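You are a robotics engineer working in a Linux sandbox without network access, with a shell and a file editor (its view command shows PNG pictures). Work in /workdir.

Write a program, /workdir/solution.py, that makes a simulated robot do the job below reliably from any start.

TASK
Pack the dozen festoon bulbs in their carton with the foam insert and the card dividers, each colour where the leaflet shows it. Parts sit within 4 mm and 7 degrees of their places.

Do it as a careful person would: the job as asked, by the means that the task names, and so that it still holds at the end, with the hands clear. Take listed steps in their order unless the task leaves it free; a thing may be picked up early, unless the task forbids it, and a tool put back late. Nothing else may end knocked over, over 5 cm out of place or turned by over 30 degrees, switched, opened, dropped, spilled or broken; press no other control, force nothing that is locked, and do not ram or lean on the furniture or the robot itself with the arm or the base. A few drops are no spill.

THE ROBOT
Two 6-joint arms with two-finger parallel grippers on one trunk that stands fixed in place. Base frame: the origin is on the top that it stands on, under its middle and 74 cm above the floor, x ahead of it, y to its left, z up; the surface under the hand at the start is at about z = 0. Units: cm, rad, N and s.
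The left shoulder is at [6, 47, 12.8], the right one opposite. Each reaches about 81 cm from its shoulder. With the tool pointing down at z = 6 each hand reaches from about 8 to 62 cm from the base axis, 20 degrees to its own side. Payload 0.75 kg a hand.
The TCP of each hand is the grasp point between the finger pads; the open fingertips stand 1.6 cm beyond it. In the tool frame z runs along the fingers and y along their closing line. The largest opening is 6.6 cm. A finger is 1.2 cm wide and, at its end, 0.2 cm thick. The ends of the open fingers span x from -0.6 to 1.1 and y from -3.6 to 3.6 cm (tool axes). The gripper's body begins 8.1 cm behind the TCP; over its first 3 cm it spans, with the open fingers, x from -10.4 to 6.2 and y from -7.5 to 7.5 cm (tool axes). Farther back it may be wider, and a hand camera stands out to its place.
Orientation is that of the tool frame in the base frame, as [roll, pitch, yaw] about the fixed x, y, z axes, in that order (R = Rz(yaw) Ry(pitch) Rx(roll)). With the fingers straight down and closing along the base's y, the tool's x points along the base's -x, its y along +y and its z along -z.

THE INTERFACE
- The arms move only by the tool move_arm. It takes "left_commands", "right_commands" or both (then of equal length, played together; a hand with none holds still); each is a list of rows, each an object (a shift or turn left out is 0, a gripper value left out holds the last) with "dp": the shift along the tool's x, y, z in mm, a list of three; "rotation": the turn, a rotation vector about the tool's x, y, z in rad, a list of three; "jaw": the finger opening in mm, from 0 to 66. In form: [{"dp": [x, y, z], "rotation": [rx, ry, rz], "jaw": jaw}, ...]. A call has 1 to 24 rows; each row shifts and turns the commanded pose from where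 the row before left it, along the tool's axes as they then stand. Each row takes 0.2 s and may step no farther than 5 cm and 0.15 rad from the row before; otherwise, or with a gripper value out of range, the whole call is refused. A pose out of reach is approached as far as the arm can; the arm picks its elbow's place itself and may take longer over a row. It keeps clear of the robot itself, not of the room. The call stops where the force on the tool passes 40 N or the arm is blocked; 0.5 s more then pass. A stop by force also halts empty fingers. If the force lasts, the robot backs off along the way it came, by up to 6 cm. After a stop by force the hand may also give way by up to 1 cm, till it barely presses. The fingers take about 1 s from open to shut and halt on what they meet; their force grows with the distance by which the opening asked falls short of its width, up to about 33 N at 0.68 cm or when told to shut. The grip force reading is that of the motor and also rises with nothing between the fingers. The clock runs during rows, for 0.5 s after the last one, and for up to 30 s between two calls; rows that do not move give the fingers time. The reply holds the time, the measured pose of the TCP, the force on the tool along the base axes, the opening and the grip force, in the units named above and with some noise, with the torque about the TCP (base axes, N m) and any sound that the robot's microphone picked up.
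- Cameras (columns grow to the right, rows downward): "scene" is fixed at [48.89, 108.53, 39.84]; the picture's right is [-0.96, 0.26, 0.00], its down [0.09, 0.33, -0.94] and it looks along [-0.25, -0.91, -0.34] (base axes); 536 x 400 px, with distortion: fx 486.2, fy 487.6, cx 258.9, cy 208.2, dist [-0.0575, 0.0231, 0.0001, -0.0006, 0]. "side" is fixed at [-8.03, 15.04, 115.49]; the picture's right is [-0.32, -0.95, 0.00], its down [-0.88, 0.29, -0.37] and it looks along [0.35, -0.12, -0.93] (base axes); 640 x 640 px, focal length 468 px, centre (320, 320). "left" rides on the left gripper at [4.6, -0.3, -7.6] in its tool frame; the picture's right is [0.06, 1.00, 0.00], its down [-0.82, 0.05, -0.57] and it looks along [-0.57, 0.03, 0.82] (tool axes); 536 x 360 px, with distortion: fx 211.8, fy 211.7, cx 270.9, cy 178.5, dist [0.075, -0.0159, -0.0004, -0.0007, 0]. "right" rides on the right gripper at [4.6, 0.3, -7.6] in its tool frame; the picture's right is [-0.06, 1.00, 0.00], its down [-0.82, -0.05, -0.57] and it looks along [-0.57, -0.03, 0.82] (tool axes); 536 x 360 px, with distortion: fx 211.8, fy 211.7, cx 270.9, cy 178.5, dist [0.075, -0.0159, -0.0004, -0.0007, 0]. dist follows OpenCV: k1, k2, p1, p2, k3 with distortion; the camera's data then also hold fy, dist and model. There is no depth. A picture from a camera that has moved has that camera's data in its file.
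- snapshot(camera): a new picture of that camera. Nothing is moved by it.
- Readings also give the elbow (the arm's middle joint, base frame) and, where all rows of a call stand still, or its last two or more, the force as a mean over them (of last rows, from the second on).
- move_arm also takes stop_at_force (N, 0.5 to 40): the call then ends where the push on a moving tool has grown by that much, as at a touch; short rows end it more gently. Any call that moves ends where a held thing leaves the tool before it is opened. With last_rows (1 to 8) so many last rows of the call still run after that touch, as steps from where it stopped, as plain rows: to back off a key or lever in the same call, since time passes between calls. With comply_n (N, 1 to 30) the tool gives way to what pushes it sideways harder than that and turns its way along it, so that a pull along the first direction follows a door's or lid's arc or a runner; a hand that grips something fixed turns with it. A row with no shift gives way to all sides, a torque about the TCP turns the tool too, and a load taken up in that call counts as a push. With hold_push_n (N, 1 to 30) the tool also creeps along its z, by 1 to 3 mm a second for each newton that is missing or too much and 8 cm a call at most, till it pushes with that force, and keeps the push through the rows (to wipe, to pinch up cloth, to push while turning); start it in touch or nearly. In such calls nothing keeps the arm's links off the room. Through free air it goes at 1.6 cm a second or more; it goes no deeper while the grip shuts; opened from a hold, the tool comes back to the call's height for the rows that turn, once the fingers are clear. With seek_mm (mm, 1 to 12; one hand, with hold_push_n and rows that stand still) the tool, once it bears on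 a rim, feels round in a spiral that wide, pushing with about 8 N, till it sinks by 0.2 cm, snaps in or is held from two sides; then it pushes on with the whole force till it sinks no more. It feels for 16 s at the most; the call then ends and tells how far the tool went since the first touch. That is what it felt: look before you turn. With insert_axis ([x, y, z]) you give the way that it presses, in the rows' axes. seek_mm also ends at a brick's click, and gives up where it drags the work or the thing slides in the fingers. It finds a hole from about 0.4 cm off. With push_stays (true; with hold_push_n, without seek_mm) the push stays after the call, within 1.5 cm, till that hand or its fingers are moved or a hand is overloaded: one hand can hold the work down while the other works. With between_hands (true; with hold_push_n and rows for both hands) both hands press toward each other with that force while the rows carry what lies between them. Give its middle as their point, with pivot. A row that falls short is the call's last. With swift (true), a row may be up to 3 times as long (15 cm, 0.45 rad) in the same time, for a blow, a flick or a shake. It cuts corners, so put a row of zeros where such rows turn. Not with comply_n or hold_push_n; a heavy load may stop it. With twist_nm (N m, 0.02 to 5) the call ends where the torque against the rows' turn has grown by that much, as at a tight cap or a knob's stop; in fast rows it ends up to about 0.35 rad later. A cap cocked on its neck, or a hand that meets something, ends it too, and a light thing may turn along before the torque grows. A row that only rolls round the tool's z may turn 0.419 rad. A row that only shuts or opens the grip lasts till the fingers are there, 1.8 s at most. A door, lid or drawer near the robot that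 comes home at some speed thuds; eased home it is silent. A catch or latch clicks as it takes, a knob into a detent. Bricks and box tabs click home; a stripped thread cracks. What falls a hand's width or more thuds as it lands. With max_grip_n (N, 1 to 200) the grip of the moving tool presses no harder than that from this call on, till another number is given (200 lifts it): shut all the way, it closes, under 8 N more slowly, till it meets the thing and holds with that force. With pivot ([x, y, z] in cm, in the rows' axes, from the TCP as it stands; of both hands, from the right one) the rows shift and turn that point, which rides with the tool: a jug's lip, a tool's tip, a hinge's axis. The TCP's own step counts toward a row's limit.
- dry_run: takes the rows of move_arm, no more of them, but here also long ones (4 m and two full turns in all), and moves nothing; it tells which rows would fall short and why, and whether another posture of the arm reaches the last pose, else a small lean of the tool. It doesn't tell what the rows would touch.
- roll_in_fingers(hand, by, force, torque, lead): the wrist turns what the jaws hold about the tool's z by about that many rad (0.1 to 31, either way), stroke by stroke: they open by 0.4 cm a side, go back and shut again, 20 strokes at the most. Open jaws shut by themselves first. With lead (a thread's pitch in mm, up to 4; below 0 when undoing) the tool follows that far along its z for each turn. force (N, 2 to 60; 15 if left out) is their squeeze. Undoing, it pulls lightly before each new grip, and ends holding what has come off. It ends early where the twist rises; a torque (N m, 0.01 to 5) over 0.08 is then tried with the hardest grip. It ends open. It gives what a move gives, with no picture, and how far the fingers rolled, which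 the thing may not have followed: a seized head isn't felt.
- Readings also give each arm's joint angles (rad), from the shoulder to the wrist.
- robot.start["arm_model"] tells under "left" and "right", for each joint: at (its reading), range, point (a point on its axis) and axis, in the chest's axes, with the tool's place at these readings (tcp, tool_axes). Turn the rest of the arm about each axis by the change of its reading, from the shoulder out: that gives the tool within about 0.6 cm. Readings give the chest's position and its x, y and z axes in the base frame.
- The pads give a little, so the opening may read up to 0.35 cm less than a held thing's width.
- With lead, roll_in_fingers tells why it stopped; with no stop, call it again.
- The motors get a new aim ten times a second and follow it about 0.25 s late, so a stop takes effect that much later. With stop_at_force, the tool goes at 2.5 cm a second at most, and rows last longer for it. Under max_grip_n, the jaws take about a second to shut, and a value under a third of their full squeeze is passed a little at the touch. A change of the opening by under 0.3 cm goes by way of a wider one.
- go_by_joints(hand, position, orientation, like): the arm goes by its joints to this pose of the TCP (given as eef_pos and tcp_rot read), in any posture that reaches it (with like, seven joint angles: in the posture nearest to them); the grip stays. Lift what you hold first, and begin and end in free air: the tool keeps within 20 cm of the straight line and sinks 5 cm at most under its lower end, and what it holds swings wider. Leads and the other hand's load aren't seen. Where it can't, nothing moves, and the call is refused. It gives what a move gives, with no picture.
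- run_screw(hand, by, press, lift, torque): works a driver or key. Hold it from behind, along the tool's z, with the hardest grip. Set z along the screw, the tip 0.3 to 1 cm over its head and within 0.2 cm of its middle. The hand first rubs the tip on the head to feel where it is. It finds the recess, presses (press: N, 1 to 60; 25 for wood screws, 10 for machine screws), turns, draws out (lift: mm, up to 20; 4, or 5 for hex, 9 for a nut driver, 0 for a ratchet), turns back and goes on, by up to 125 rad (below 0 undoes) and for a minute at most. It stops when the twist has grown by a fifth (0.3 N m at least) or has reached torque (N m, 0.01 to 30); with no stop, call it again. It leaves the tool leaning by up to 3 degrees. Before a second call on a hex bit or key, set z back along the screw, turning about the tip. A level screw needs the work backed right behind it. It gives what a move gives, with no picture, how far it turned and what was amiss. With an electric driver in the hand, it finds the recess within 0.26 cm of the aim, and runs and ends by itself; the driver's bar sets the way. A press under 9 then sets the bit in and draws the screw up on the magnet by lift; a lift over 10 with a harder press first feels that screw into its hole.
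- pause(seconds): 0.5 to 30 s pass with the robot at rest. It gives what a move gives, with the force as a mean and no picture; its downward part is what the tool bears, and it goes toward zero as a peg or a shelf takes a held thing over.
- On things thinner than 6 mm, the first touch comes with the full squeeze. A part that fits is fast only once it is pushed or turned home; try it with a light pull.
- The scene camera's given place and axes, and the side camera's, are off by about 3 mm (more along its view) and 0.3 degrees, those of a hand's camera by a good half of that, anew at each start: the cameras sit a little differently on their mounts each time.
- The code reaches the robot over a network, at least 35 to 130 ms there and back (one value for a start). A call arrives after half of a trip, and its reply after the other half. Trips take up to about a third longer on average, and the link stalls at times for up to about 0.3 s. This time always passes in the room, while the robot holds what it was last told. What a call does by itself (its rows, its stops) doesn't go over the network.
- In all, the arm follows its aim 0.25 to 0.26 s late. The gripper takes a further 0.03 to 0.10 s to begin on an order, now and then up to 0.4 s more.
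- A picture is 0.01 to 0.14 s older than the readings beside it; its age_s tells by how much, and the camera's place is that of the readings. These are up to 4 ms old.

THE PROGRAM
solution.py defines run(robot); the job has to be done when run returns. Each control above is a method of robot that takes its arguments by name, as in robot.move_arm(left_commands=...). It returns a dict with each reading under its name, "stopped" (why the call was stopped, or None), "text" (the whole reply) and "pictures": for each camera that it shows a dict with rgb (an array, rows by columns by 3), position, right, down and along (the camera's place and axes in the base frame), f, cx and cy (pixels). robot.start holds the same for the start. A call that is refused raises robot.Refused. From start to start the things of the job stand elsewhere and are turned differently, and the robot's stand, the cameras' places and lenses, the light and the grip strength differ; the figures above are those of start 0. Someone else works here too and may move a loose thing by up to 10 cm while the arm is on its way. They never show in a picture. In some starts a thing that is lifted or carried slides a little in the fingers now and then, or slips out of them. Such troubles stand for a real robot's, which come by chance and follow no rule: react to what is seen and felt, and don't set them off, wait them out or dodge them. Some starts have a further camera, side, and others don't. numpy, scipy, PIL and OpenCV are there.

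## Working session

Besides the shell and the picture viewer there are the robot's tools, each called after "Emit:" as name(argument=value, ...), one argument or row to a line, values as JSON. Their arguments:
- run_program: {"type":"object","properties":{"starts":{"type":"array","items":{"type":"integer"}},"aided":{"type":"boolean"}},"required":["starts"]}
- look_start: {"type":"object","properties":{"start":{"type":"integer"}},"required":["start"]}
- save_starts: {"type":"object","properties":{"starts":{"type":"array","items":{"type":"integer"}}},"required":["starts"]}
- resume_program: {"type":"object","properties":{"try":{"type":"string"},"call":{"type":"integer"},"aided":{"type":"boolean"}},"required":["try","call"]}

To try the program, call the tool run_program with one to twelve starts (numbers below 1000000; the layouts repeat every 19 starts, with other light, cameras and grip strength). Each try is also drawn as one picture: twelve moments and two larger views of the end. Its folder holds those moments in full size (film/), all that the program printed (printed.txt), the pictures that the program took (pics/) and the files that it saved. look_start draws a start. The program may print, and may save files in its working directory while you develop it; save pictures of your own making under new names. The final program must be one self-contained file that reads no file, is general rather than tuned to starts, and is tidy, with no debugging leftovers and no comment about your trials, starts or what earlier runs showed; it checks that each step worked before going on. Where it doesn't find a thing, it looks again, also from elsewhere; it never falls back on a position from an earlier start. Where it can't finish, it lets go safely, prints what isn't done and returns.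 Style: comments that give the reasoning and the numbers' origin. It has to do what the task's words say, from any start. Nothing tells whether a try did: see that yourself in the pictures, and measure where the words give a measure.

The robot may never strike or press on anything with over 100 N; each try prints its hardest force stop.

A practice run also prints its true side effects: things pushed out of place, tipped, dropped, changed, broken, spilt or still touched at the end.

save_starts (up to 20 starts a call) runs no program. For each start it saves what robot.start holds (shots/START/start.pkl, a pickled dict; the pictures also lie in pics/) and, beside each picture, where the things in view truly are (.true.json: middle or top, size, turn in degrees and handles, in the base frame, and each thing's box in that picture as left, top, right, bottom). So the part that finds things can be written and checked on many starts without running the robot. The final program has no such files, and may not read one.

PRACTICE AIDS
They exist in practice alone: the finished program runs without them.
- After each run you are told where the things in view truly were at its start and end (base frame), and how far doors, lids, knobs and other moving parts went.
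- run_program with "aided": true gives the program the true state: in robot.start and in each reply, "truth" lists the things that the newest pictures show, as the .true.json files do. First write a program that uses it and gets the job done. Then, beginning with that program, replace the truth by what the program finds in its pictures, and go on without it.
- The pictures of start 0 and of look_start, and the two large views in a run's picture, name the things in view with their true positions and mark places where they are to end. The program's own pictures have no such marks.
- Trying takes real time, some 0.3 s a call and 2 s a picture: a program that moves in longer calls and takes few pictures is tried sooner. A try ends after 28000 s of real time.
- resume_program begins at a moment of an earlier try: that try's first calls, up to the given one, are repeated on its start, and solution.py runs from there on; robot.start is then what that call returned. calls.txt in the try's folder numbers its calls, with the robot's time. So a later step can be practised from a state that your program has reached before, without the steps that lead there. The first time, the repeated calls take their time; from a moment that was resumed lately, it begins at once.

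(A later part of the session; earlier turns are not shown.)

```bash
cd /workdir; cat src/70_job.py
```

```text
# ---------------------------------------------------------------------------
# The job, in the leaflet's order
# ---------------------------------------------------------------------------

FOAM_TOP = FLOOR + FOAM[2]
DIVIDER_TOP = FOAM_TOP + SHORT[2]
AROUND, LOOSE = 5.5, 4.75  # the openings that go round a globe, and that just let go of it
BERTH = 11  # the controller keeps the open hand 4 cm off the arm's base, whose radius is 7


def globe_grip(centre, heading, lean, roll):
    """A shallow grip: the pads spread towards their roots, so a globe that slides goes deeper."""
    return grip_at(centre, tool_axes(heading, lean) @ rot(X * roll), 0.7)


class Job(Hands):
    def __init__(self, robot):
        super().__init__(robot)
        self.tried = []  # the tool's poses at which bulbs were to be gripped

    def overview(self, heading):
        """Pictures of the carton and the rack from all cameras, with the hands turned inwards by about the heading."""
        for arm in self.arms:
            side = np.sign(arm.shoulder[1])
            options = itertools.product(-side * np.array([heading, heading + 0.3]), (0.55, 0.4, 0.7, 0.25), (38, 33))
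            self.look_at(arm, apply(self.bench.pose(), 9 * side * Y), options)
        return [self.picture(name) for name in self.fixed + ["left", "right"]]

    def find_bench(self):
        """Find the carton with its rack, tray and leaflet, and calibrate both arms on them."""
        views = [self.picture(name, self.robot.start) for name in self.fixed + ["left", "right"]]
        self.spot_bench(views)
        fresh = self.belief.mean.copy(), self.belief.cov.copy()

        def trial(order):
            for view in order:
                if view.camera.parent:
                    self.spot_hand(view)
                self.fit([view], self.landmarks())
            return min(self.fit([view], self.landmarks()).get(self.carton, 0) for view in order if view.camera.parent)

        for heading in (0.9, 0.5, 1.3):
            views = self.overview(heading)
            self.spot_bench(views)
            if self.best_of(functools.partial(trial, order) for order in (views, views[::-1])) > 0.55:
                self.spot_leaflet(views)
                return True
            self.belief.mean, self.belief.cov = (array.copy() for array in fresh)
        raise Trouble("the carton was not found")

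    def find_chart(self):
        """Read the colours off the leaflet until two views agree, since a bulb may stand before it."""
        arm, readings = self.right, []
        options = [(heading, lean, way) for way in (27, 33) for lean in (0.3, 0.1, 0.5) for heading in (0.7, 0.2, 1.1)]
        for pose in self.viewpoints(arm, apply(self.leaflet.pose(), CHART), options):
            self.travel(arm, pose)
            view = self.picture(arm.name)
            self.fit([view], self.landmarks())
            self.spot_bulbs(view)
            chart = self.read_chart(view)
            if chart in readings:
                return chart
            if chart:
                readings.append(chart)
            else:
                self.spot_leaflet([view] + [self.picture(name) for name in self.fixed + ["left"]])
        raise Trouble("the leaflet could not be read")

    def choose(self, arm, part, grips, goals, opening):
        """The first of the grips (in the part's frame), and a goal for it, that the arm can make."""
        gap = self.clearance(arm, (part, arm.other))
        for room, grip, goal in itertools.product((0.5, 0.05), grips, goals):
            poses = [raised(pose, height) @ grip for pose in (part.pose(), goal) for height in (0, CARRY - pose[2, 3])]
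            if self.workable(arm, gap, poses, opening) > room:
                return grip, goal, poses
        return None

    # The foam

    def find_foam(self):
        arm, bench = self.left, self.bench.pose()
        views = [self.picture(name) for name in self.fixed]
        for search in (None, [5, 48, 0], [-5, 60, 0], [20, 40, 0]):
            self.spot_foam(views)
            target = self.foam.pose()[:3, 3] if search is None else apply(bench, search)
            options = itertools.product((0, -0.6, 0.6), (0.1, 0.3, -0.2, 0.5), [30 if search is None else 38])
            self.look_at(arm, target, options)
            view = self.picture(arm.name)
            for evidence in (views, [view]):
                self.spot_foam(evidence)
                if self.fit([view], self.landmarks()).get(self.foam, 0) > 0.75:
                    return
            views = [self.picture(name) for name in self.fixed]
        self.forget(self.foam)
        raise Trouble("the foam insert was not found")

    def pack_foam(self):
        arm, foam = self.left, self.foam
        if not arm.held:
            if foam not in self.things:
                self.find_foam()
            grips = [grip_at([a * PITCH, b * PITCH, FOAM[2]], tool_axes(heading), 1.1)
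                     for b in (0, -1, 1) for a in (0, -1, 1) for heading in (-np.pi / 2, np.pi / 2)]
            goals = [self.carton.pose() @ frame(FLOOR * Z, rot(Z * turn)) for turn in (-np.pi / 2, np.pi / 2)]
            plan = self.choose(arm, foam, grips, goals, 4.8)
            if not plan:
                raise Trouble("the foam insert is out of reach")
            self.site.put(self.carton, plan[1], FIXED)
            self.watch(arm, 1.3, plan[2])
            self.take(arm, foam, plan[0], 5.5, 1.1, flat(0.1, 0.01))
        # It has only 0.19 cm of play to each wall. So it goes in tilted: one corner enters well
        # inside, then moves out to its two walls, which leaves nearly twice the play for the rest.
        a, b, _ = np.sign(apply(inv(self.site.pose()), arm.shoulder))
        corner, tilt, rim = np.array([a, b, 0, 0, 0, 0]), np.array([0, 0, 0, -0.07 * b, 0.052 * a, 0]), RIM - FLOOR
        self.travel(arm, self.aim(arm, rim + 2.2, tilt - 0.3 * corner))
        self.track(arm)
        self.hold(arm, rim + 0.65, 0.2, tilt - 0.3 * corner)
        self.track(arm)
        self.hold(arm, rim + 0.55, 0.12, tilt + 0.08 * corner)
        through = self.sink(arm, self.aim(arm, rim - 0.7, tilt + 0.1 * corner)) and self.sink(arm, self.aim(arm, rim - 2))
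        self.track(arm)
        if not through or self.proud(foam) > rim - 0.8:
            raise Trouble("the foam insert caught on the carton's rim")
        self.sink(arm, self.aim(arm, 0))
        self.let_go(arm, 4.8)
        self.check_seat(foam, [flat(0.12, 0.008), [0.15, 0.15, 0.8, 0.06, 0.06, 0.01]], 0.4)
        return True

    # The dividers

    def slot(self, index):
        """Where a divider belongs: two long ones in the foam's grooves, three short ones across them."""
        middle = self.carton.pose() @ frame((inv(self.carton.pose()) @ self.foam.pose())[:3, 3] * X)
        if index < 2:
            return middle @ frame([(0.5 - index) * PITCH, 0, FOAM_TOP - GROOVE_DEPTH], rot(-Z * np.pi / 2))
        return middle @ frame([0, (index - 3) * PITCH, FOAM_TOP])

    def find_card(self, index):
        """Look for a divider that has left the fingers, in and round the slots that it was over."""
        card, views = self.cards[index], self.overview(0.9)[-2:]
        self.things.append(card)
        for pose in (self.rack.pose() @ frame([0, RACK_Y[index], RACK_FLOOR]), self.slot(index), self.slot(4)):
            card.put(self.bench, pose, FIXED)
            if self.refit(views, card, [[0.2, 0.05, 0.05, 0.03, 0.005, 0.005], [0.8, 0.5, 0.8, 0.3, 0.08, 0.05]]) > 0.55:
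                return
        self.forget(card)
        raise Trouble(f"the {card.name} was not found")

    def take_card(self, index):
        """The left hand cannot always reach the farthest slot. It then leaves the card in the
        nearest one, and the right hand takes it on from there."""
        card, long = self.cards[index], index < 2
        if card not in self.things:
            self.find_card(index)
        # The fingers go between the slots, where there is room for them in the carton.
        tops = [[-a * PITCH, 0, LONG[2]] for a in (0.5, 1.5)] if long else [SHORT * Z]
        grips = [grip_at(top, tool_axes(0, lean), 2.0) for top in tops for lean in (0.3, 0.45, 0.55)]
        in_carton = self.in_carton(card.pose()[:3, 3])
        for arm, slot in [(self.left, index), (self.right, index)] + [(self.left, 4)] * (not long and not in_carton):
            plan = self.choose(arm, card, grips, [self.slot(slot)], 1.6)
            if plan:
                self.site.put(self.carton, plan[1], FIXED)
                self.watch(arm, 0.8 if long else 1.3, plan[2])
                self.take(arm, card, plan[0], 1.6, 2.0, [0.05, 0.03, 0, 0.01, 0, 0])
                return arm
        raise Trouble(f"the {card.name} is out of reach")

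    def pack_card(self, index):
        card = self.cards[index]
        arm = card.parent if card.parent in self.arms else self.take_card(index)
        seat = (inv(self.carton.pose()) @ self.site.pose())[2, 3]
        mouth = (FOAM_TOP if index < 2 else DIVIDER_TOP) - seat
        # Askew by 0.25 rad, its ends pass the rim with 0.45 cm or more to spare, instead of 0.19.
        askew = max(([0, 0, 0, 0, 0, turn] for turn in (-0.25, 0.25)), key=lambda twist: arm.solve(self.aim(arm, 0, twist))[2])
        self.travel(arm, self.aim(arm, CARRY - seat, askew))
        self.track(arm)
        self.hold(arm, RIM + 0.6 - seat, 0.2, askew)
        if not self.sink(arm, self.aim(arm, max(mouth + 0.65, RIM - 2 - seat), askew)):
            raise Trouble(f"the {card.name} caught on the carton's rim")
        self.hold(arm, mouth + 0.65, 0.2)
        self.track(arm)
        self.hold(arm, mouth + 0.35, 0.1)
        self.sink(arm, self.aim(arm, 0))
        self.track(arm)
        if self.proud(card) > 0.6 * mouth:
            raise Trouble(f"the {card.name} did not enter its slot")
        self.let_go(arm, 1.6)
        for part in [self.foam] + self.cards[:index]:  # they may have been pushed about within their play
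            self.belief.doubt(part.slot, [0.04, 0.04, 0, 0, 0, 0.002])
        self.check_seat(card, [[0.12, 0.08, 0.02, 0.02, 0.001, 0.006], [0.2, 0.2, 0.8, 0.05, 0.06, 0.01]], 0.45)
        return norm(self.site.pose()[:3, 3] - self.slot(index)[:3, 3]) < 1

    # The bulbs

    def survey(self, wanted):
        """Look round with the right hand until loose bulbs of all these colours are known."""
        arm, bench = self.right, self.bench.pose()

        def missing():
            return Counter(wanted) - Counter(bulb.shape.colour for bulb in self.loose_bulbs())

        def covered(camera):
            return self.sees(view, unseen, 2, camera) & (norm(unseen - camera[:3, 3], axis=1) < 37)

        if not missing():
            return
        self.travel(self.left, self.left.pose(None, self.left.home))
        unseen = apply(bench, np.mgrid[-36:WALL_AHEAD:3, WALL_RIGHT + 3:28:3, 4:5].reshape(3, -1).T)
        unseen = np.r_[unseen, unseen]  # each place gets two chances
        gap = self.clearance(arm)
        poses = [bench @ frame([x, y, 22], tool_axes(heading, lean)) for x, y, heading, lean in itertools.product(
            range(-24, 25, 8), range(-44, 9, 13), (-0.8, 0, 1.57), (0, 0.35))]
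        poses = [pose for pose in poses if self.workable(arm, gap, [pose], OPEN) > 3]
        for _ in range(16):
            view = self.picture(arm.name)
            self.fit([view], self.landmarks())
            self.spot_bulbs(view)
            if not missing():
                return
            seen = np.flatnonzero(covered(view.camera.pose()))
            unseen = np.delete(unseen, seen[np.unique(unseen[seen], axis=0, return_index=True)[1]], axis=0)
            self.travel(arm, poses.pop(np.argmax([covered(pose @ arm.mount).sum() for pose in poses])))

    def strain(self, arm, pose):
        """A small penalty for a twisted wrist, in cm of room."""
        return abs(arm.solve(pose)) @ [0, 0, 0, 0.15, 0, 0.05]

    def bulb_grips(self, arm, bulb, tilts):
        """Poses that grip round the globe, for all headings and these leans and rolls, each with its merit."""
        gap, place = self.clearance(arm, (bulb, arm.other)), bulb.pose()
        out = unit(arm.outward(place[:3, 3]))
        for heading, (lean, roll) in itertools.product(np.arctan2(out[1], out[0]) + np.arange(24) * np.pi / 12, tilts):
            pose = globe_grip(place[:3, 3], heading, lean, roll)
            cap, lacking = -place[:3, 2] @ pose[:3, :3], max(BERTH - arm.berth(pose), 0)
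            # The pads stay off the neck; by the arm's base both fingers keep equally far from it.
            if abs(cap[1]) < 0.55 and cap[2] > -0.3 and lacking < (2.8 if abs(out @ pose[:3, 1]) < 0.05 else 0.1):
                room = self.workable(arm, gap, [frame(lacking * out) @ pose], AROUND)
                # Leant by 0.35 rad to the bulb, the hand's camera sees the cap past the globe.
                flaws = self.strain(arm, pose) + abs(cap[0] - 0.35) + 2 * abs(cap[1]) + 2 * lacking
                if room > 0.15:
                    yield min(room, 1.2) - flaws - sum(norm(pose - tried) < 0.7 for tried in self.tried), bulb, pose

    def permitted(self, arm, bulb, pose):
        """The pose, moved away from the arm's base as far as the controller demands, or None if the
        way there and back is not free. The finger's edge then pinches the globe beside its middle."""
        gap, out = self.clearance(arm, (bulb, arm.other)), unit(arm.outward(pose[:3, 3]))

        def accepted(shift):
            stops = stops_round(arm, frame((shift - 0.1) * out) @ pose)
            return min(map(arm.berth, stops)) > BERTH + 4 or arm.accepts(stops)

        shifts = np.arange(0, 3, 0.1) if abs(out @ pose[:3, 1]) < 0.1 and not accepted(0) else [0]
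        for shift in shifts[bisect.bisect(shifts, False, key=accepted):][:1]:
            stops = stops_round(arm, frame(shift * out) @ pose)
            if self.workable(arm, gap, stops, AROUND, 0.75) > 0.15:
                return stops[2]
        return None

    def in_cell(self, cell):
        place = apply(self.foam.pose(), cell)
        return [bulb for bulb in self.loose_bulbs() if norm((bulb.pose()[:3, 3] - place)[:2]) < PITCH / 2]

    def turned_for_cell(self, arm, grip, cell, margin=1.0):
        """The bulb's pose in its cell, or None, and how far above that the fingers have to let go.
        They fit beside it only along a diagonal, and only until the cap is about 1 cm in its hole.
        The hole's play lets it tip by 0.05 rad, which takes a finger 0.3 cm away from a high wall."""
        gap, options = self.clearance(arm, (*self.in_cell(cell), self.foam, arm.other)), [(np.inf, None, np.inf)]
        for diagonal, tip in itertools.product(np.arange(1, 8, 2) * np.pi / 4, (0, -0.05, 0.05)):
            axes = rot(Z * diagonal) @ rot(Y * tip) @ rot(-Z * np.arctan2(grip[1, 1], grip[0, 1]))
            goal = self.foam.pose() @ frame(cell, axes) @ frame(STEM * Z)
            for height in (3.3, 2.2, 2.0, 1.9, 1.8, 1.7, 1.6):
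                if self.workable(arm, gap, [raised(goal, height) @ grip], LOOSE, margin) < 0.5 * margin - 0.4:
                    break
                if height < FOAM[2]:
                    options.append((height + 3 * abs(tip) + self.strain(arm, goal @ grip), goal, height))
        return min(options, key=lambda option: option[0])[1:]

    def turned_for_table(self, arm, bulb, grip, tilt):
        """A pose, standing or lying, in which the bulb can be left where the right hand reaches it well, or None."""
        gap, bench = self.clearance(arm, (bulb, arm.other)), self.bench.pose()
        spots = apply(bench, np.mgrid[-24:WALL_AHEAD - 8:3, WALL_RIGHT + 10:10:3, 1:2].reshape(3, -1).T)
        free = np.min([thing.shape.distance(apply(inv(thing.pose()), spots))
                       for thing in self.things if thing not in (self.bench, bulb)], axis=0) - (4.5 if tilt == 0 else 6.5)
        to_wall = apply(inv(bench), spots)[:, 1] - WALL_RIGHT
        merit = np.minimum(free, 4.5) + 0.2 * np.minimum(to_wall, 25) - 0.2 * abs(norm(self.right.outward(spots), axis=1) - 38)
        axes = bulb.pose()[:3, :3]
        axes = rot(unit(np.cross(Z, axes[:, 2])) * (tilt - angle_between(Z, axes[:, 2]))) @ axes
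        for spot in spots[free > 0][np.argsort(-merit[free > 0])][:90:2]:
            goals = [frame(np.r_[spot[:2], GLOBE if tilt else STEM], rot(Z * turn) @ axes) for turn in np.arange(12) * np.pi / 6]
            # A lying bulb is easiest to stand up if its cap points away from the shoulder.
            for goal in sorted(goals, key=lambda goal: self.strain(arm, goal @ grip) + goal[:3, 2] @ unit(self.right.outward(spot))):
                if (self.workable(arm, gap, [raised(goal, height) @ grip for height in (2, CARRY)], OPEN) > 1.9
                        and arm.allows(arm.solve(goal @ grip)) and arm.berth(goal @ grip) > BERTH + 3):
                    return goal
        return None

    def take_bulb(self, bulbs, cell=None):
        """Take the handiest of these bulbs. One that lies, or that cannot be gripped as the cell needs
        it, is bound for a free place on the table first: standing if that can be done, else lying."""
        plain = list(itertools.product((0.2, 0.35, 0.5, 0.65), [0]))
        rolled = list(itertools.product((-0.2, 0.05, 0.2, 0.35, 0.5, 0.65, 0.8), (0, -0.1, 0.1, -0.2, 0.2)))
        any_way = list(itertools.product(np.arange(-0.9, 0.91, 0.15), (0, -0.15, 0.15, -0.3, 0.3)))
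        standing = [bulb for bulb in bulbs if bulb.pose()[2, 2] > 0.97]

        def plans(arm, bulbs, tilts):
            options = sorted((option for bulb in bulbs for option in self.bulb_grips(arm, bulb, tilts)), key=lambda option: -option[0])
            poses = ((bulb, self.permitted(arm, bulb, pose)) for _, bulb, pose in options[:60])
            return ((bulb, inv(bulb.pose()) @ pose) for bulb, pose in poses if pose is not None)

        def options():
            arm = self.right
            for tilts, drop, margin in ((plain, 1.75, 1), (rolled, 1.95, 1), (rolled, 2.25, 0.8)) if cell else ():
                tilts = [tilt for tilt in tilts if self.turned_for_cell(arm, globe_grip(0 * Z, 0, *tilt), cell, margin)[1] < drop]
                for bulb, grip in plans(arm, standing, tilts):
                    yield arm, bulb, grip, self.foam, self.turned_for_cell(arm, grip, cell, margin)[0]
            for tilt, arm in itertools.product((0, LYING), (self.right, self.left)):
                for bulb, grip in itertools.islice(plans(arm, set(bulbs) - set(standing) if tilt else bulbs, any_way), 12):
                    yield arm, bulb, grip, self.bench, self.turned_for_table(arm, bulb, grip, tilt)

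        for arm, bulb, grip, ground, goal in options():
            if goal is not None:
                self.site.put(ground, goal, FIXED)
                self.tried.append(bulb.pose() @ grip)
                self.watch(arm, 1.0, [raised(pose, height) @ grip for pose in (bulb.pose(), goal) for height in (0, 10)])
                self.take(arm, bulb, grip, AROUND, 3.0, [0.3] * 3 + ([0] * 3 if bulb in standing else [0.02, 0.02, 0.1]))
                return arm
        for bulb in bulbs:  # so that they are looked for again
            self.forget(bulb)
        raise Trouble(f"the {bulbs[0].name} is out of reach")

    def set_down(self, arm):
        bulb = arm.held
        goals = (self.turned_for_table(arm, bulb, inv(bulb.pose()) @ arm.pose(), tilt) for tilt in (0, LYING))
        goal = next((goal for goal in goals if goal is not None), None)
        if goal is None:
            self.put_back(arm)
            return
        self.site.put(self.bench, goal, FIXED)
        self.travel(arm, self.aim(arm, CARRY))
        self.hold(arm, 1.5, 0.3)
        if self.track(arm) < 0.15:  # else it has turned between the pads, and needs a new plan
            self.hold(arm, 0.6, 0.2)
            self.sink(arm, self.aim(arm, -0.1))
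            self.let_go(arm, AROUND)

    def check_bulb(self, bulb, cell):
        """Whether it is home. If not, it counts as loose, wherever it is seen."""
        self.site.put(self.foam, self.foam.pose() @ frame(cell + STEM * Z), FIXED)
        try:
            self.check_seat(bulb, [[0.2, 0.2, 0.1, 0, 0, 0], [0.5, 0.5, 1.5, 0, 0, 0]], 0.7)
        except Trouble as trouble:
            print(f"Looking again: {trouble}.")
            self.forget(bulb)
            self.spot_bulbs(self.picture(self.right.name))
            return False
        bulb.put(self.carton, bulb.pose(), FIXED)
        return True

    def pack_bulb(self, colours, cell):
        """Put a bulb of the first of the colours that are still wanted into this cell."""
        arm = next((arm for arm in self.arms if arm.held), None)
        if not arm:
            for bulb in self.in_cell(cell):  # left there by an earlier try
                self.look_at(self.right, bulb.pose()[:3, 3], itertools.product((0.9, 0.3, 1.5), (0, 0.2, 0.4, 0.6), [19]))
                if bulb.shape.colour == colours[0] and self.check_bulb(bulb, cell):
                    return True
            strays = [bulb for bulb in self.loose_bulbs() if self.in_carton(bulb.pose()[:3, 3])]
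            if not strays:
                self.survey(colours)
            bulbs = strays[:1] or [bulb for bulb in self.loose_bulbs() if bulb.shape.colour == colours[0]]
            if not bulbs:
                raise Trouble(f"no {COLOURS[colours[0]]} bulb was found")
            arm = self.take_bulb(bulbs, cell if bulbs[0].shape.colour == colours[0] else None)
        bulb = arm.held
        plans = (self.turned_for_cell(arm, inv(bulb.pose()) @ arm.pose(), cell, margin) for margin in (1, 0.6))
        goal, height = next((plan for plan in plans if plan[0] is not None), (None, None))
        if goal is None or self.site.parent is self.bench:
            self.set_down(arm)
            return False
        self.site.put(self.foam, goal, FIXED)
        self.travel(arm, arm.leant(self.aim(arm, CARRY - FLOOR)))
        # If it has turned between the pads, the plan is made anew.
        if self.track(arm) > 0.06:
            return False
        self.hold(arm, FOAM[2] + 0.7, 0.25)
        if self.track(arm) > 0.15:
            return False
        self.hold(arm, FOAM[2] + 0.3, 0.08)
        self.sink(arm, self.aim(arm, height))
        self.track(arm, turns=False)  # the cap is out of sight now
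        if self.proud(bulb) > max(FOAM[2] - 0.2, height + 0.3):
            raise Trouble(f"the {bulb.name} did not enter its hole")
        self.let_go(arm, LOOSE)  # it slides down the rest of the hole
        return self.check_bulb(bulb, cell)

    def steps(self, chart):
        """What there is to pack, each with the method that does it and its details."""
        yield "the foam insert", self.pack_foam
        for index, card in enumerate(self.cards):
            yield f"a {card.name}", self.pack_card, index
        for index, (row, column) in enumerate(itertools.product((1, 0, -1), (1.5, 0.5, -0.5, -1.5))):
            side = np.sign((inv(self.bench.pose()) @ self.foam.pose())[1, 0])  # the foam may lie either way round
            yield f"a {COLOURS[chart[index]]} bulb", self.pack_bulb, chart[index:], [side * column * PITCH, -side * row * PITCH, 0]

    def park(self):
        for arm in self.arms:
            self.travel(arm, arm.pose(None, arm.home))
        return True


def run(robot):
    job, undone = Job(robot), []
    chart = job.persist(job.find_bench, tries=2) and job.persist(job.find_chart, tries=3)
    for what, *step in job.steps(chart) if chart else ():
        # A missing bulb does not hold up the others, but nothing goes in on top of a missing foam or divider.
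        if undone and "bulb" not in undone[0] or not job.persist(*step):
            undone.append(what)
    if not job.persist(job.park, tries=3):
        print("The hands could not be taken clear.")
    if not chart:
        print("Nothing is packed.")
    else:
        print(f"Not packed: {', '.join(undone)}." if undone else "The carton is packed.")
```

```bash
cd /workdir; cat src/60_hands.py src/55_ways.py
```

```text
# ---------------------------------------------------------------------------
# Taking a part, lowering it into its place and letting go
# ---------------------------------------------------------------------------

CARRY = RIM + 2  # the height of a carried part's lowest point


def grip_at(point, axes, reach):
    """The tool's pose when this point lies between the pads, `reach` behind the fingertips."""
    return frame(point, axes) @ frame([-PAD_X, 0, reach - TIP_Z])


def backed(pose, way):
    return pose @ frame(-way * Z)


def stops_round(arm, pose):
    """Where the hand stops as it comes down to grip at this pose, and as it lifts."""
    return [arm.leant(stop) for stop in (backed(pose, 10), backed(pose, 4), pose, raised(pose, 4), raised(pose, CARRY))]


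def fingertips(opening):
    return np.array([[PAD_X, side * opening / 2, TIP_Z] for side in (-1, 1)])


class Hands(Scene):
    def __init__(self, robot):
        super().__init__(robot)
        self.site = Thing(self.belief, "site")  # where the held part is to end

    def workable(self, arm, gap, poses, opening, margin=1.0):
        """The least gap at these poses; below 0 also if one is out of reach."""
        least = np.inf
        for joints in map(arm.solve, poses):
            least = min(least, gap(joints, opening) if arm.allows(joints, margin) else -9)
            if least < -0.5:
                break
        return least

    def watch(self, worker, heading, poses):
        """Put the idle hand where its camera looks into the carton, clear of the other hand's poses.
        A hand's own camera sees a card only edge on, and a bulb nearly from above."""
        arm, stops = worker.other, [worker.solve(pose) for pose in poses]
        headings = np.sign(worker.shoulder[1]) * (heading + np.array([0, 0.2, -0.2, 0.4, 0.7]))
        options = [(heading, lean, way) for way in (34, 39, 46) for heading in headings for lean in (0.85, 0.7)]
        pose = next(self.viewpoints(arm, apply(self.bench.pose(), 7 * Z), options, stops), arm.pose(None, arm.home))
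        if norm(arm.miss(pose, [0 * Z, 9 * X])) > 2:
            self.travel(arm, pose)

    def take(self, arm, part, grip, opening, depth, doubts):
        """Grip a part, whose near side lies `depth` behind the fingertips, and lift it.
        It is looked at again at each stop, as someone may move it; the doubts are in the room's axes."""
        self.travel(arm, stops_round(arm, part.pose() @ grip)[0])
        for way in (depth + 0.8, 0, 0):
            view = self.picture(arm.name)
            if way and part in self.bulbs:
                self.spot_bulbs(view)
            share = part in self.things and self.refit([view], part, [doubts], frame(axes=part.pose()[:3, :3].T))
            if share < (0.7 if part is self.foam else FOUND):
                self.forget(part)
                raise Trouble(f"the {part.name} is not where it was")
            pose = part.pose() @ grip
            if way and self.workable(arm, self.clearance(arm, [part]), stops_round(arm, pose), opening, 0.5) < -0.3:
                raise Trouble(f"there is no room to grip the {part.name}")
            with contextlib.suppress(OutOfReach):
                arm.steer(arm.leant(backed(pose, way)), fingertips(opening), 0.2 if way else 0.11)
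            if norm(arm.miss(arm.leant(backed(pose, way)), fingertips(opening)), axis=1).max() > 0.6:
                raise Trouble(f"the fingers did not get round the {part.name}")
            if way:
                arm.jaws(opening)
        # Glass and foam are held firmly enough by well under the full 33 N.
        arm.jaws(0, 14 if part in self.bulbs else 20)
        part.put(arm, part.pose(), FIXED)
        arm.held, arm.gripped_at = part, arm.pose()
        self.check_hold(arm)
        self.refit([self.picture(arm.name)], part, [[0.07, 0.1, 0.07, 0.02, 0.005, 0.015]], inv(part.pose()) @ arm.pose())
        self.rise(arm)
        self.check_hold(arm)

    def check_hold(self, arm):
        # The pads give: a card reads 0.2, the foam 3.4 and a globe 4.3.
        part = arm.held
        if not 0.8 * part.shape.thickness - 0.16 < arm.opening < part.shape.thickness + 0.6:
            arm.held = None
            self.forget(part)
            raise Trouble(f"the {part.name} is not between the fingers")

    def rise(self, arm):
        """Straight up, slowly at first, until the fingers and what they hold are above the carton.
        An empty hand goes 3 cm farther, to see what it has let go."""
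        balls = np.r_[arm.balls(arm.joints)[13:], arm.load(arm.joints)]
        start, way = arm.pose(), CARRY + (0.3 if arm.held else 3.3) - (balls[:, 2] - balls[:, 3]).min()
        for height, pace in ((min(way - 1, 4), 1), (way, 1.8)):
            if height > 1:
                arm.slide(arm.leant(raised(start, height)), pace, free=height == way)

    def track(self, arm, turns=True):
        """Look at the held part, which may have slid between the pads. Tells how far it has turned."""
        self.check_hold(arm)
        part, before = arm.held, arm.held.pose()
        views, slid = [self.picture(hand.name) for hand in (arm, arm.other)], [0.4, 0.02, 0.6, 0.02, 0.1, 0.02]

        def refit(*doubts):
            pads = inv(part.pose()) @ arm.pose() @ frame([PAD_X, 0, 0.6])
            return self.refit(views, part, np.array(doubts) * [1, 1, 1, turns, turns, turns], pads)

        def swung(angle):
            self.belief.mean[part.slot][3:] = angle * arm.pose()[:3, 1] @ part.pose()[:3, :3]
            # Points count here, not shares: a neck that is turned out of sight misses none.
            return (refit(slid) > FOUND) * part.met / 200

        if refit([0.02, 0.01, 0.02, 0.003, 0.004, 0.003], slid) < 0.5 and turns and part in self.bulbs:
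            part.put(arm, part.pose(), FIXED)  # a globe can swing farther than edges are followed
            self.best_of(functools.partial(swung, angle) for angle in (0, -0.4, 0.4, -0.8, 0.8, -1.2, 1.2))
            part.put(arm, part.pose(), FIXED)
        return angle_between(before[:3, 2], part.pose()[:3, 2])

    def aim(self, arm, height, twist=FIXED):
        """The tool's pose that holds the part at this height above its site, moved by the twist."""
        return raised(self.site.pose() @ small_move(twist), height) @ inv(arm.held.pose()) @ arm.pose()

    def hold(self, arm, height, tolerance, twist=FIXED):
        feet = apply(inv(arm.pose()) @ arm.held.pose(), arm.held.shape.feet)
        arm.steer(self.aim(arm, height, twist), feet, tolerance)

    def sink(self, arm, pose):
        """Go down in short steps, and stop where the hand stays 0.7 cm behind: it then presses
        with about 15 N. Tells whether it got there."""
        start = arm.pose()
        change = six_of(inv(start) @ pose)
        count = int(norm(change[:3]) / 0.55) + 1
        for share in np.arange(1, count + 1) / count:
            step = start @ small_move(share * change)
            arm.slide(step, free=False)
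            if arm.pose()[2, 3] - step[2, 3] > 0.7:
                arm.slide(raised(arm.pose(), -0.1), free=False)
                return False
        return True

    def proud(self, part):
        """By how much the part's highest foot is above its site."""
        return apply(inv(self.site.pose()) @ part.pose(), part.shape.feet)[:, 2].max() - part.shape.feet[0][2]

    def let_go(self, arm, opening):
        part, arm.held = arm.held, None
        part.put(self.bench, self.site.pose(), FIXED)
        arm.jaws(opening)
        self.rise(arm)
        arm.jaws(OPEN)
        self.belief.doubt(self.carton.slot, [0.03, 0.03, 0, 0, 0, 0.002])  # its nest has some play

    def check_seat(self, part, doubts, play):
        """Look whether the part is on its site; from then on it counts as part of the carton."""
        part.put(self.bench, self.site.pose(), FIXED)
        if self.refit([self.picture(arm.name) for arm in self.arms], part, doubts) < FOUND:
            self.forget(part)
            raise Trouble(f"the {part.name} is not to be seen in its place")
        off = inv(self.site.pose()) @ part.pose()
        if self.proud(part) > 0.35 or norm(off[:2, 3]) > play or norm(six_of(off)[3:]) > 0.1:
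            raise Trouble(f"the {part.name} is not home")
        part.hang_on(self.carton)

    def put_back(self, arm):
        """Leave the held part where it was taken."""
        part = arm.held
        self.site.put(self.bench, arm.gripped_at @ part.on_parent(), FIXED)
        self.travel(arm, arm.leant(raised(arm.gripped_at, CARRY)))
        arm.steer(arm.leant(raised(arm.gripped_at, 4.5)), fingertips(0), 0.15)
        self.sink(arm, arm.gripped_at)
        self.let_go(arm, part.shape.thickness + 0.6)
        self.forget(part)

    def recover(self, unload=False):
        """After a step that failed, bring both hands into free air, with or without what they hold."""
        for arm in self.arms:
            if arm.held:
                arm.send([STILL] * 5)  # empty fingers need a second to shut
                with contextlib.suppress(Trouble):
                    self.check_hold(arm)
            if not arm.held and arm.opening < OPEN - 0.5:
                arm.jaws(arm.opening + 0.5)
            with contextlib.suppress(OutOfReach):  # the next way is planned from wherever it got
                self.rise(arm)
            if arm.held and unload:
                self.put_back(arm)
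            if not arm.held and arm.opening < OPEN - 0.2:
                arm.jaws(OPEN)

    def persist(self, step, *details, tries=15):
        """Repeat a step until it gives a result. Every fifth try begins with a new grip."""
        for count in range(tries):
            try:
                self.recover(unload=count % 5 == 0)
                result = step(*details)
                if result:
                    return result
            except (Trouble, self.robot.Refused) as trouble:
                print(f"Trying again: {trouble}.")
        return None

    # Room to move

    def clearance(self, arm, spare=(), stops=(), floor=-np.inf):
        """A function that gives, for joints and an opening, the least gap between the arm, with
        what it holds, and everything but the spared things. The other arm counts where it is and
        at its coming stops."""
        others = [(thing.shape, inv(thing.pose())) for thing in self.things if thing not in (*spare, arm.held)]
        partner = np.vstack([arm.other.balls(joints) for joints in (arm.other.joints, *stops)])

        def gap(joints, opening=None):
            balls = np.r_[arm.balls(joints, opening), arm.load(joints)]
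            room = np.min([shape.distance(apply(back, balls[:, :3])) for shape, back in others], axis=0) - balls[:, 3]
            # The upper arm strays only a third as far from its way as the hand does.
            gaps = [3 * room[:5].min(), room[5:].min(), (balls[:, 2] - balls[:, 3]).min() - floor]
            pairs = [(balls[13:], balls[:5])] + [(balls, partner)] * (arm.other not in spare)
            return min(gaps + [(cdist(a[:, :3], b[:, :3]) - a[:, 3:] - b[:, 3]).min() - 1.5 for a, b in pairs])

        return gap

    def travel(self, arm, pose):
        """Take the tool to a pose by the shortest way that keeps clear of everything, and above
        the bulbs' height, since someone may have moved one."""
        gap, ends = self.clearance(arm, floor=STEM + GLOBE), [arm.joints, arm.solve(pose)]
        if self.clearance(arm)(ends[1]) < 0 or not arm.allows(ends[1], 0.3):
            raise Trouble(f"the {arm.name} arm has no room where it is to go")
        tight = [(arm.pose(None, joints)[:3, 3], gap(joints)) for joints in ends]
        nodes = list(ends)
        for joints, pull, height in itertools.product(np.linspace(*ends, 5), (0, 0.4, 1), (0, 5, 11, 18)):
            drawn_in = joints + pull * (arm.home - joints) * [0, 1, 1, 1, 1, 0]
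            nodes += [arm.inverse(raised(arm.forward(drawn_in)[0], height))]
        nodes += [np.r_[swing[0], arm.home[1:5], joints[5]] for joints in ends for swing in (joints, arm.home)]
        nodes = np.array(ends + [joints for joints in nodes[2:] if arm.allows(joints)])

        @functools.lru_cache(None)
        def free(a, b):
            # 2.5 cm of room, except close to an end that has less.
            for joints in np.linspace(nodes[a], nodes[b], int(abs(nodes[b] - nodes[a]).max() / 0.03) + 3)[1:]:
                place = arm.pose(None, joints)[:3, 3]
                if gap(joints) < min(2.5, *(least - 0.3 + 0.2 * norm(place - end) for end, least in tight)):
                    return False
            return True

        lengths = cdist(nodes, nodes, w=[1, 1, 1, 0.3, 0.3, 0.1]) + 0.1
        while True:
            previous, route = dijkstra(lengths, indices=0, return_predecessors=True)[1], [1]
            if previous[1] < 0:
                raise Trouble(f"the {arm.name} arm finds no free way")
            while route[0]:
                route.insert(0, previous[route[0]])
            blocked = next((leg for leg in zip(route, route[1:]) if not free(*leg)), None)
            if not blocked:
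                break
            lengths[blocked] = np.inf
        for node in route[1:]:
            arm.swing(nodes[node])

    def viewpoints(self, arm, target, options, stops=()):
        """The free poses from which the hand's camera sees the target past its fingers.
        An option is a heading, a lean and a distance."""
        gap = self.clearance(arm, stops=stops, floor=STEM + GLOBE)
        for heading, lean, distance in options:
            axes = tool_axes(heading, lean)
            pose = frame(target - axes @ (arm.mount[:3, 3] + distance * rot(-0.22 * Y) @ Z), axes)
            joints = arm.solve(pose)
            if arm.allows(joints) and gap(joints) > 3:
                yield pose

    def look_at(self, arm, target, options):
        """Go to the first of these viewpoints that is free, if there is one."""
        for pose in itertools.islice(self.viewpoints(arm, target, options), 1):
            self.travel(arm, pose)
```

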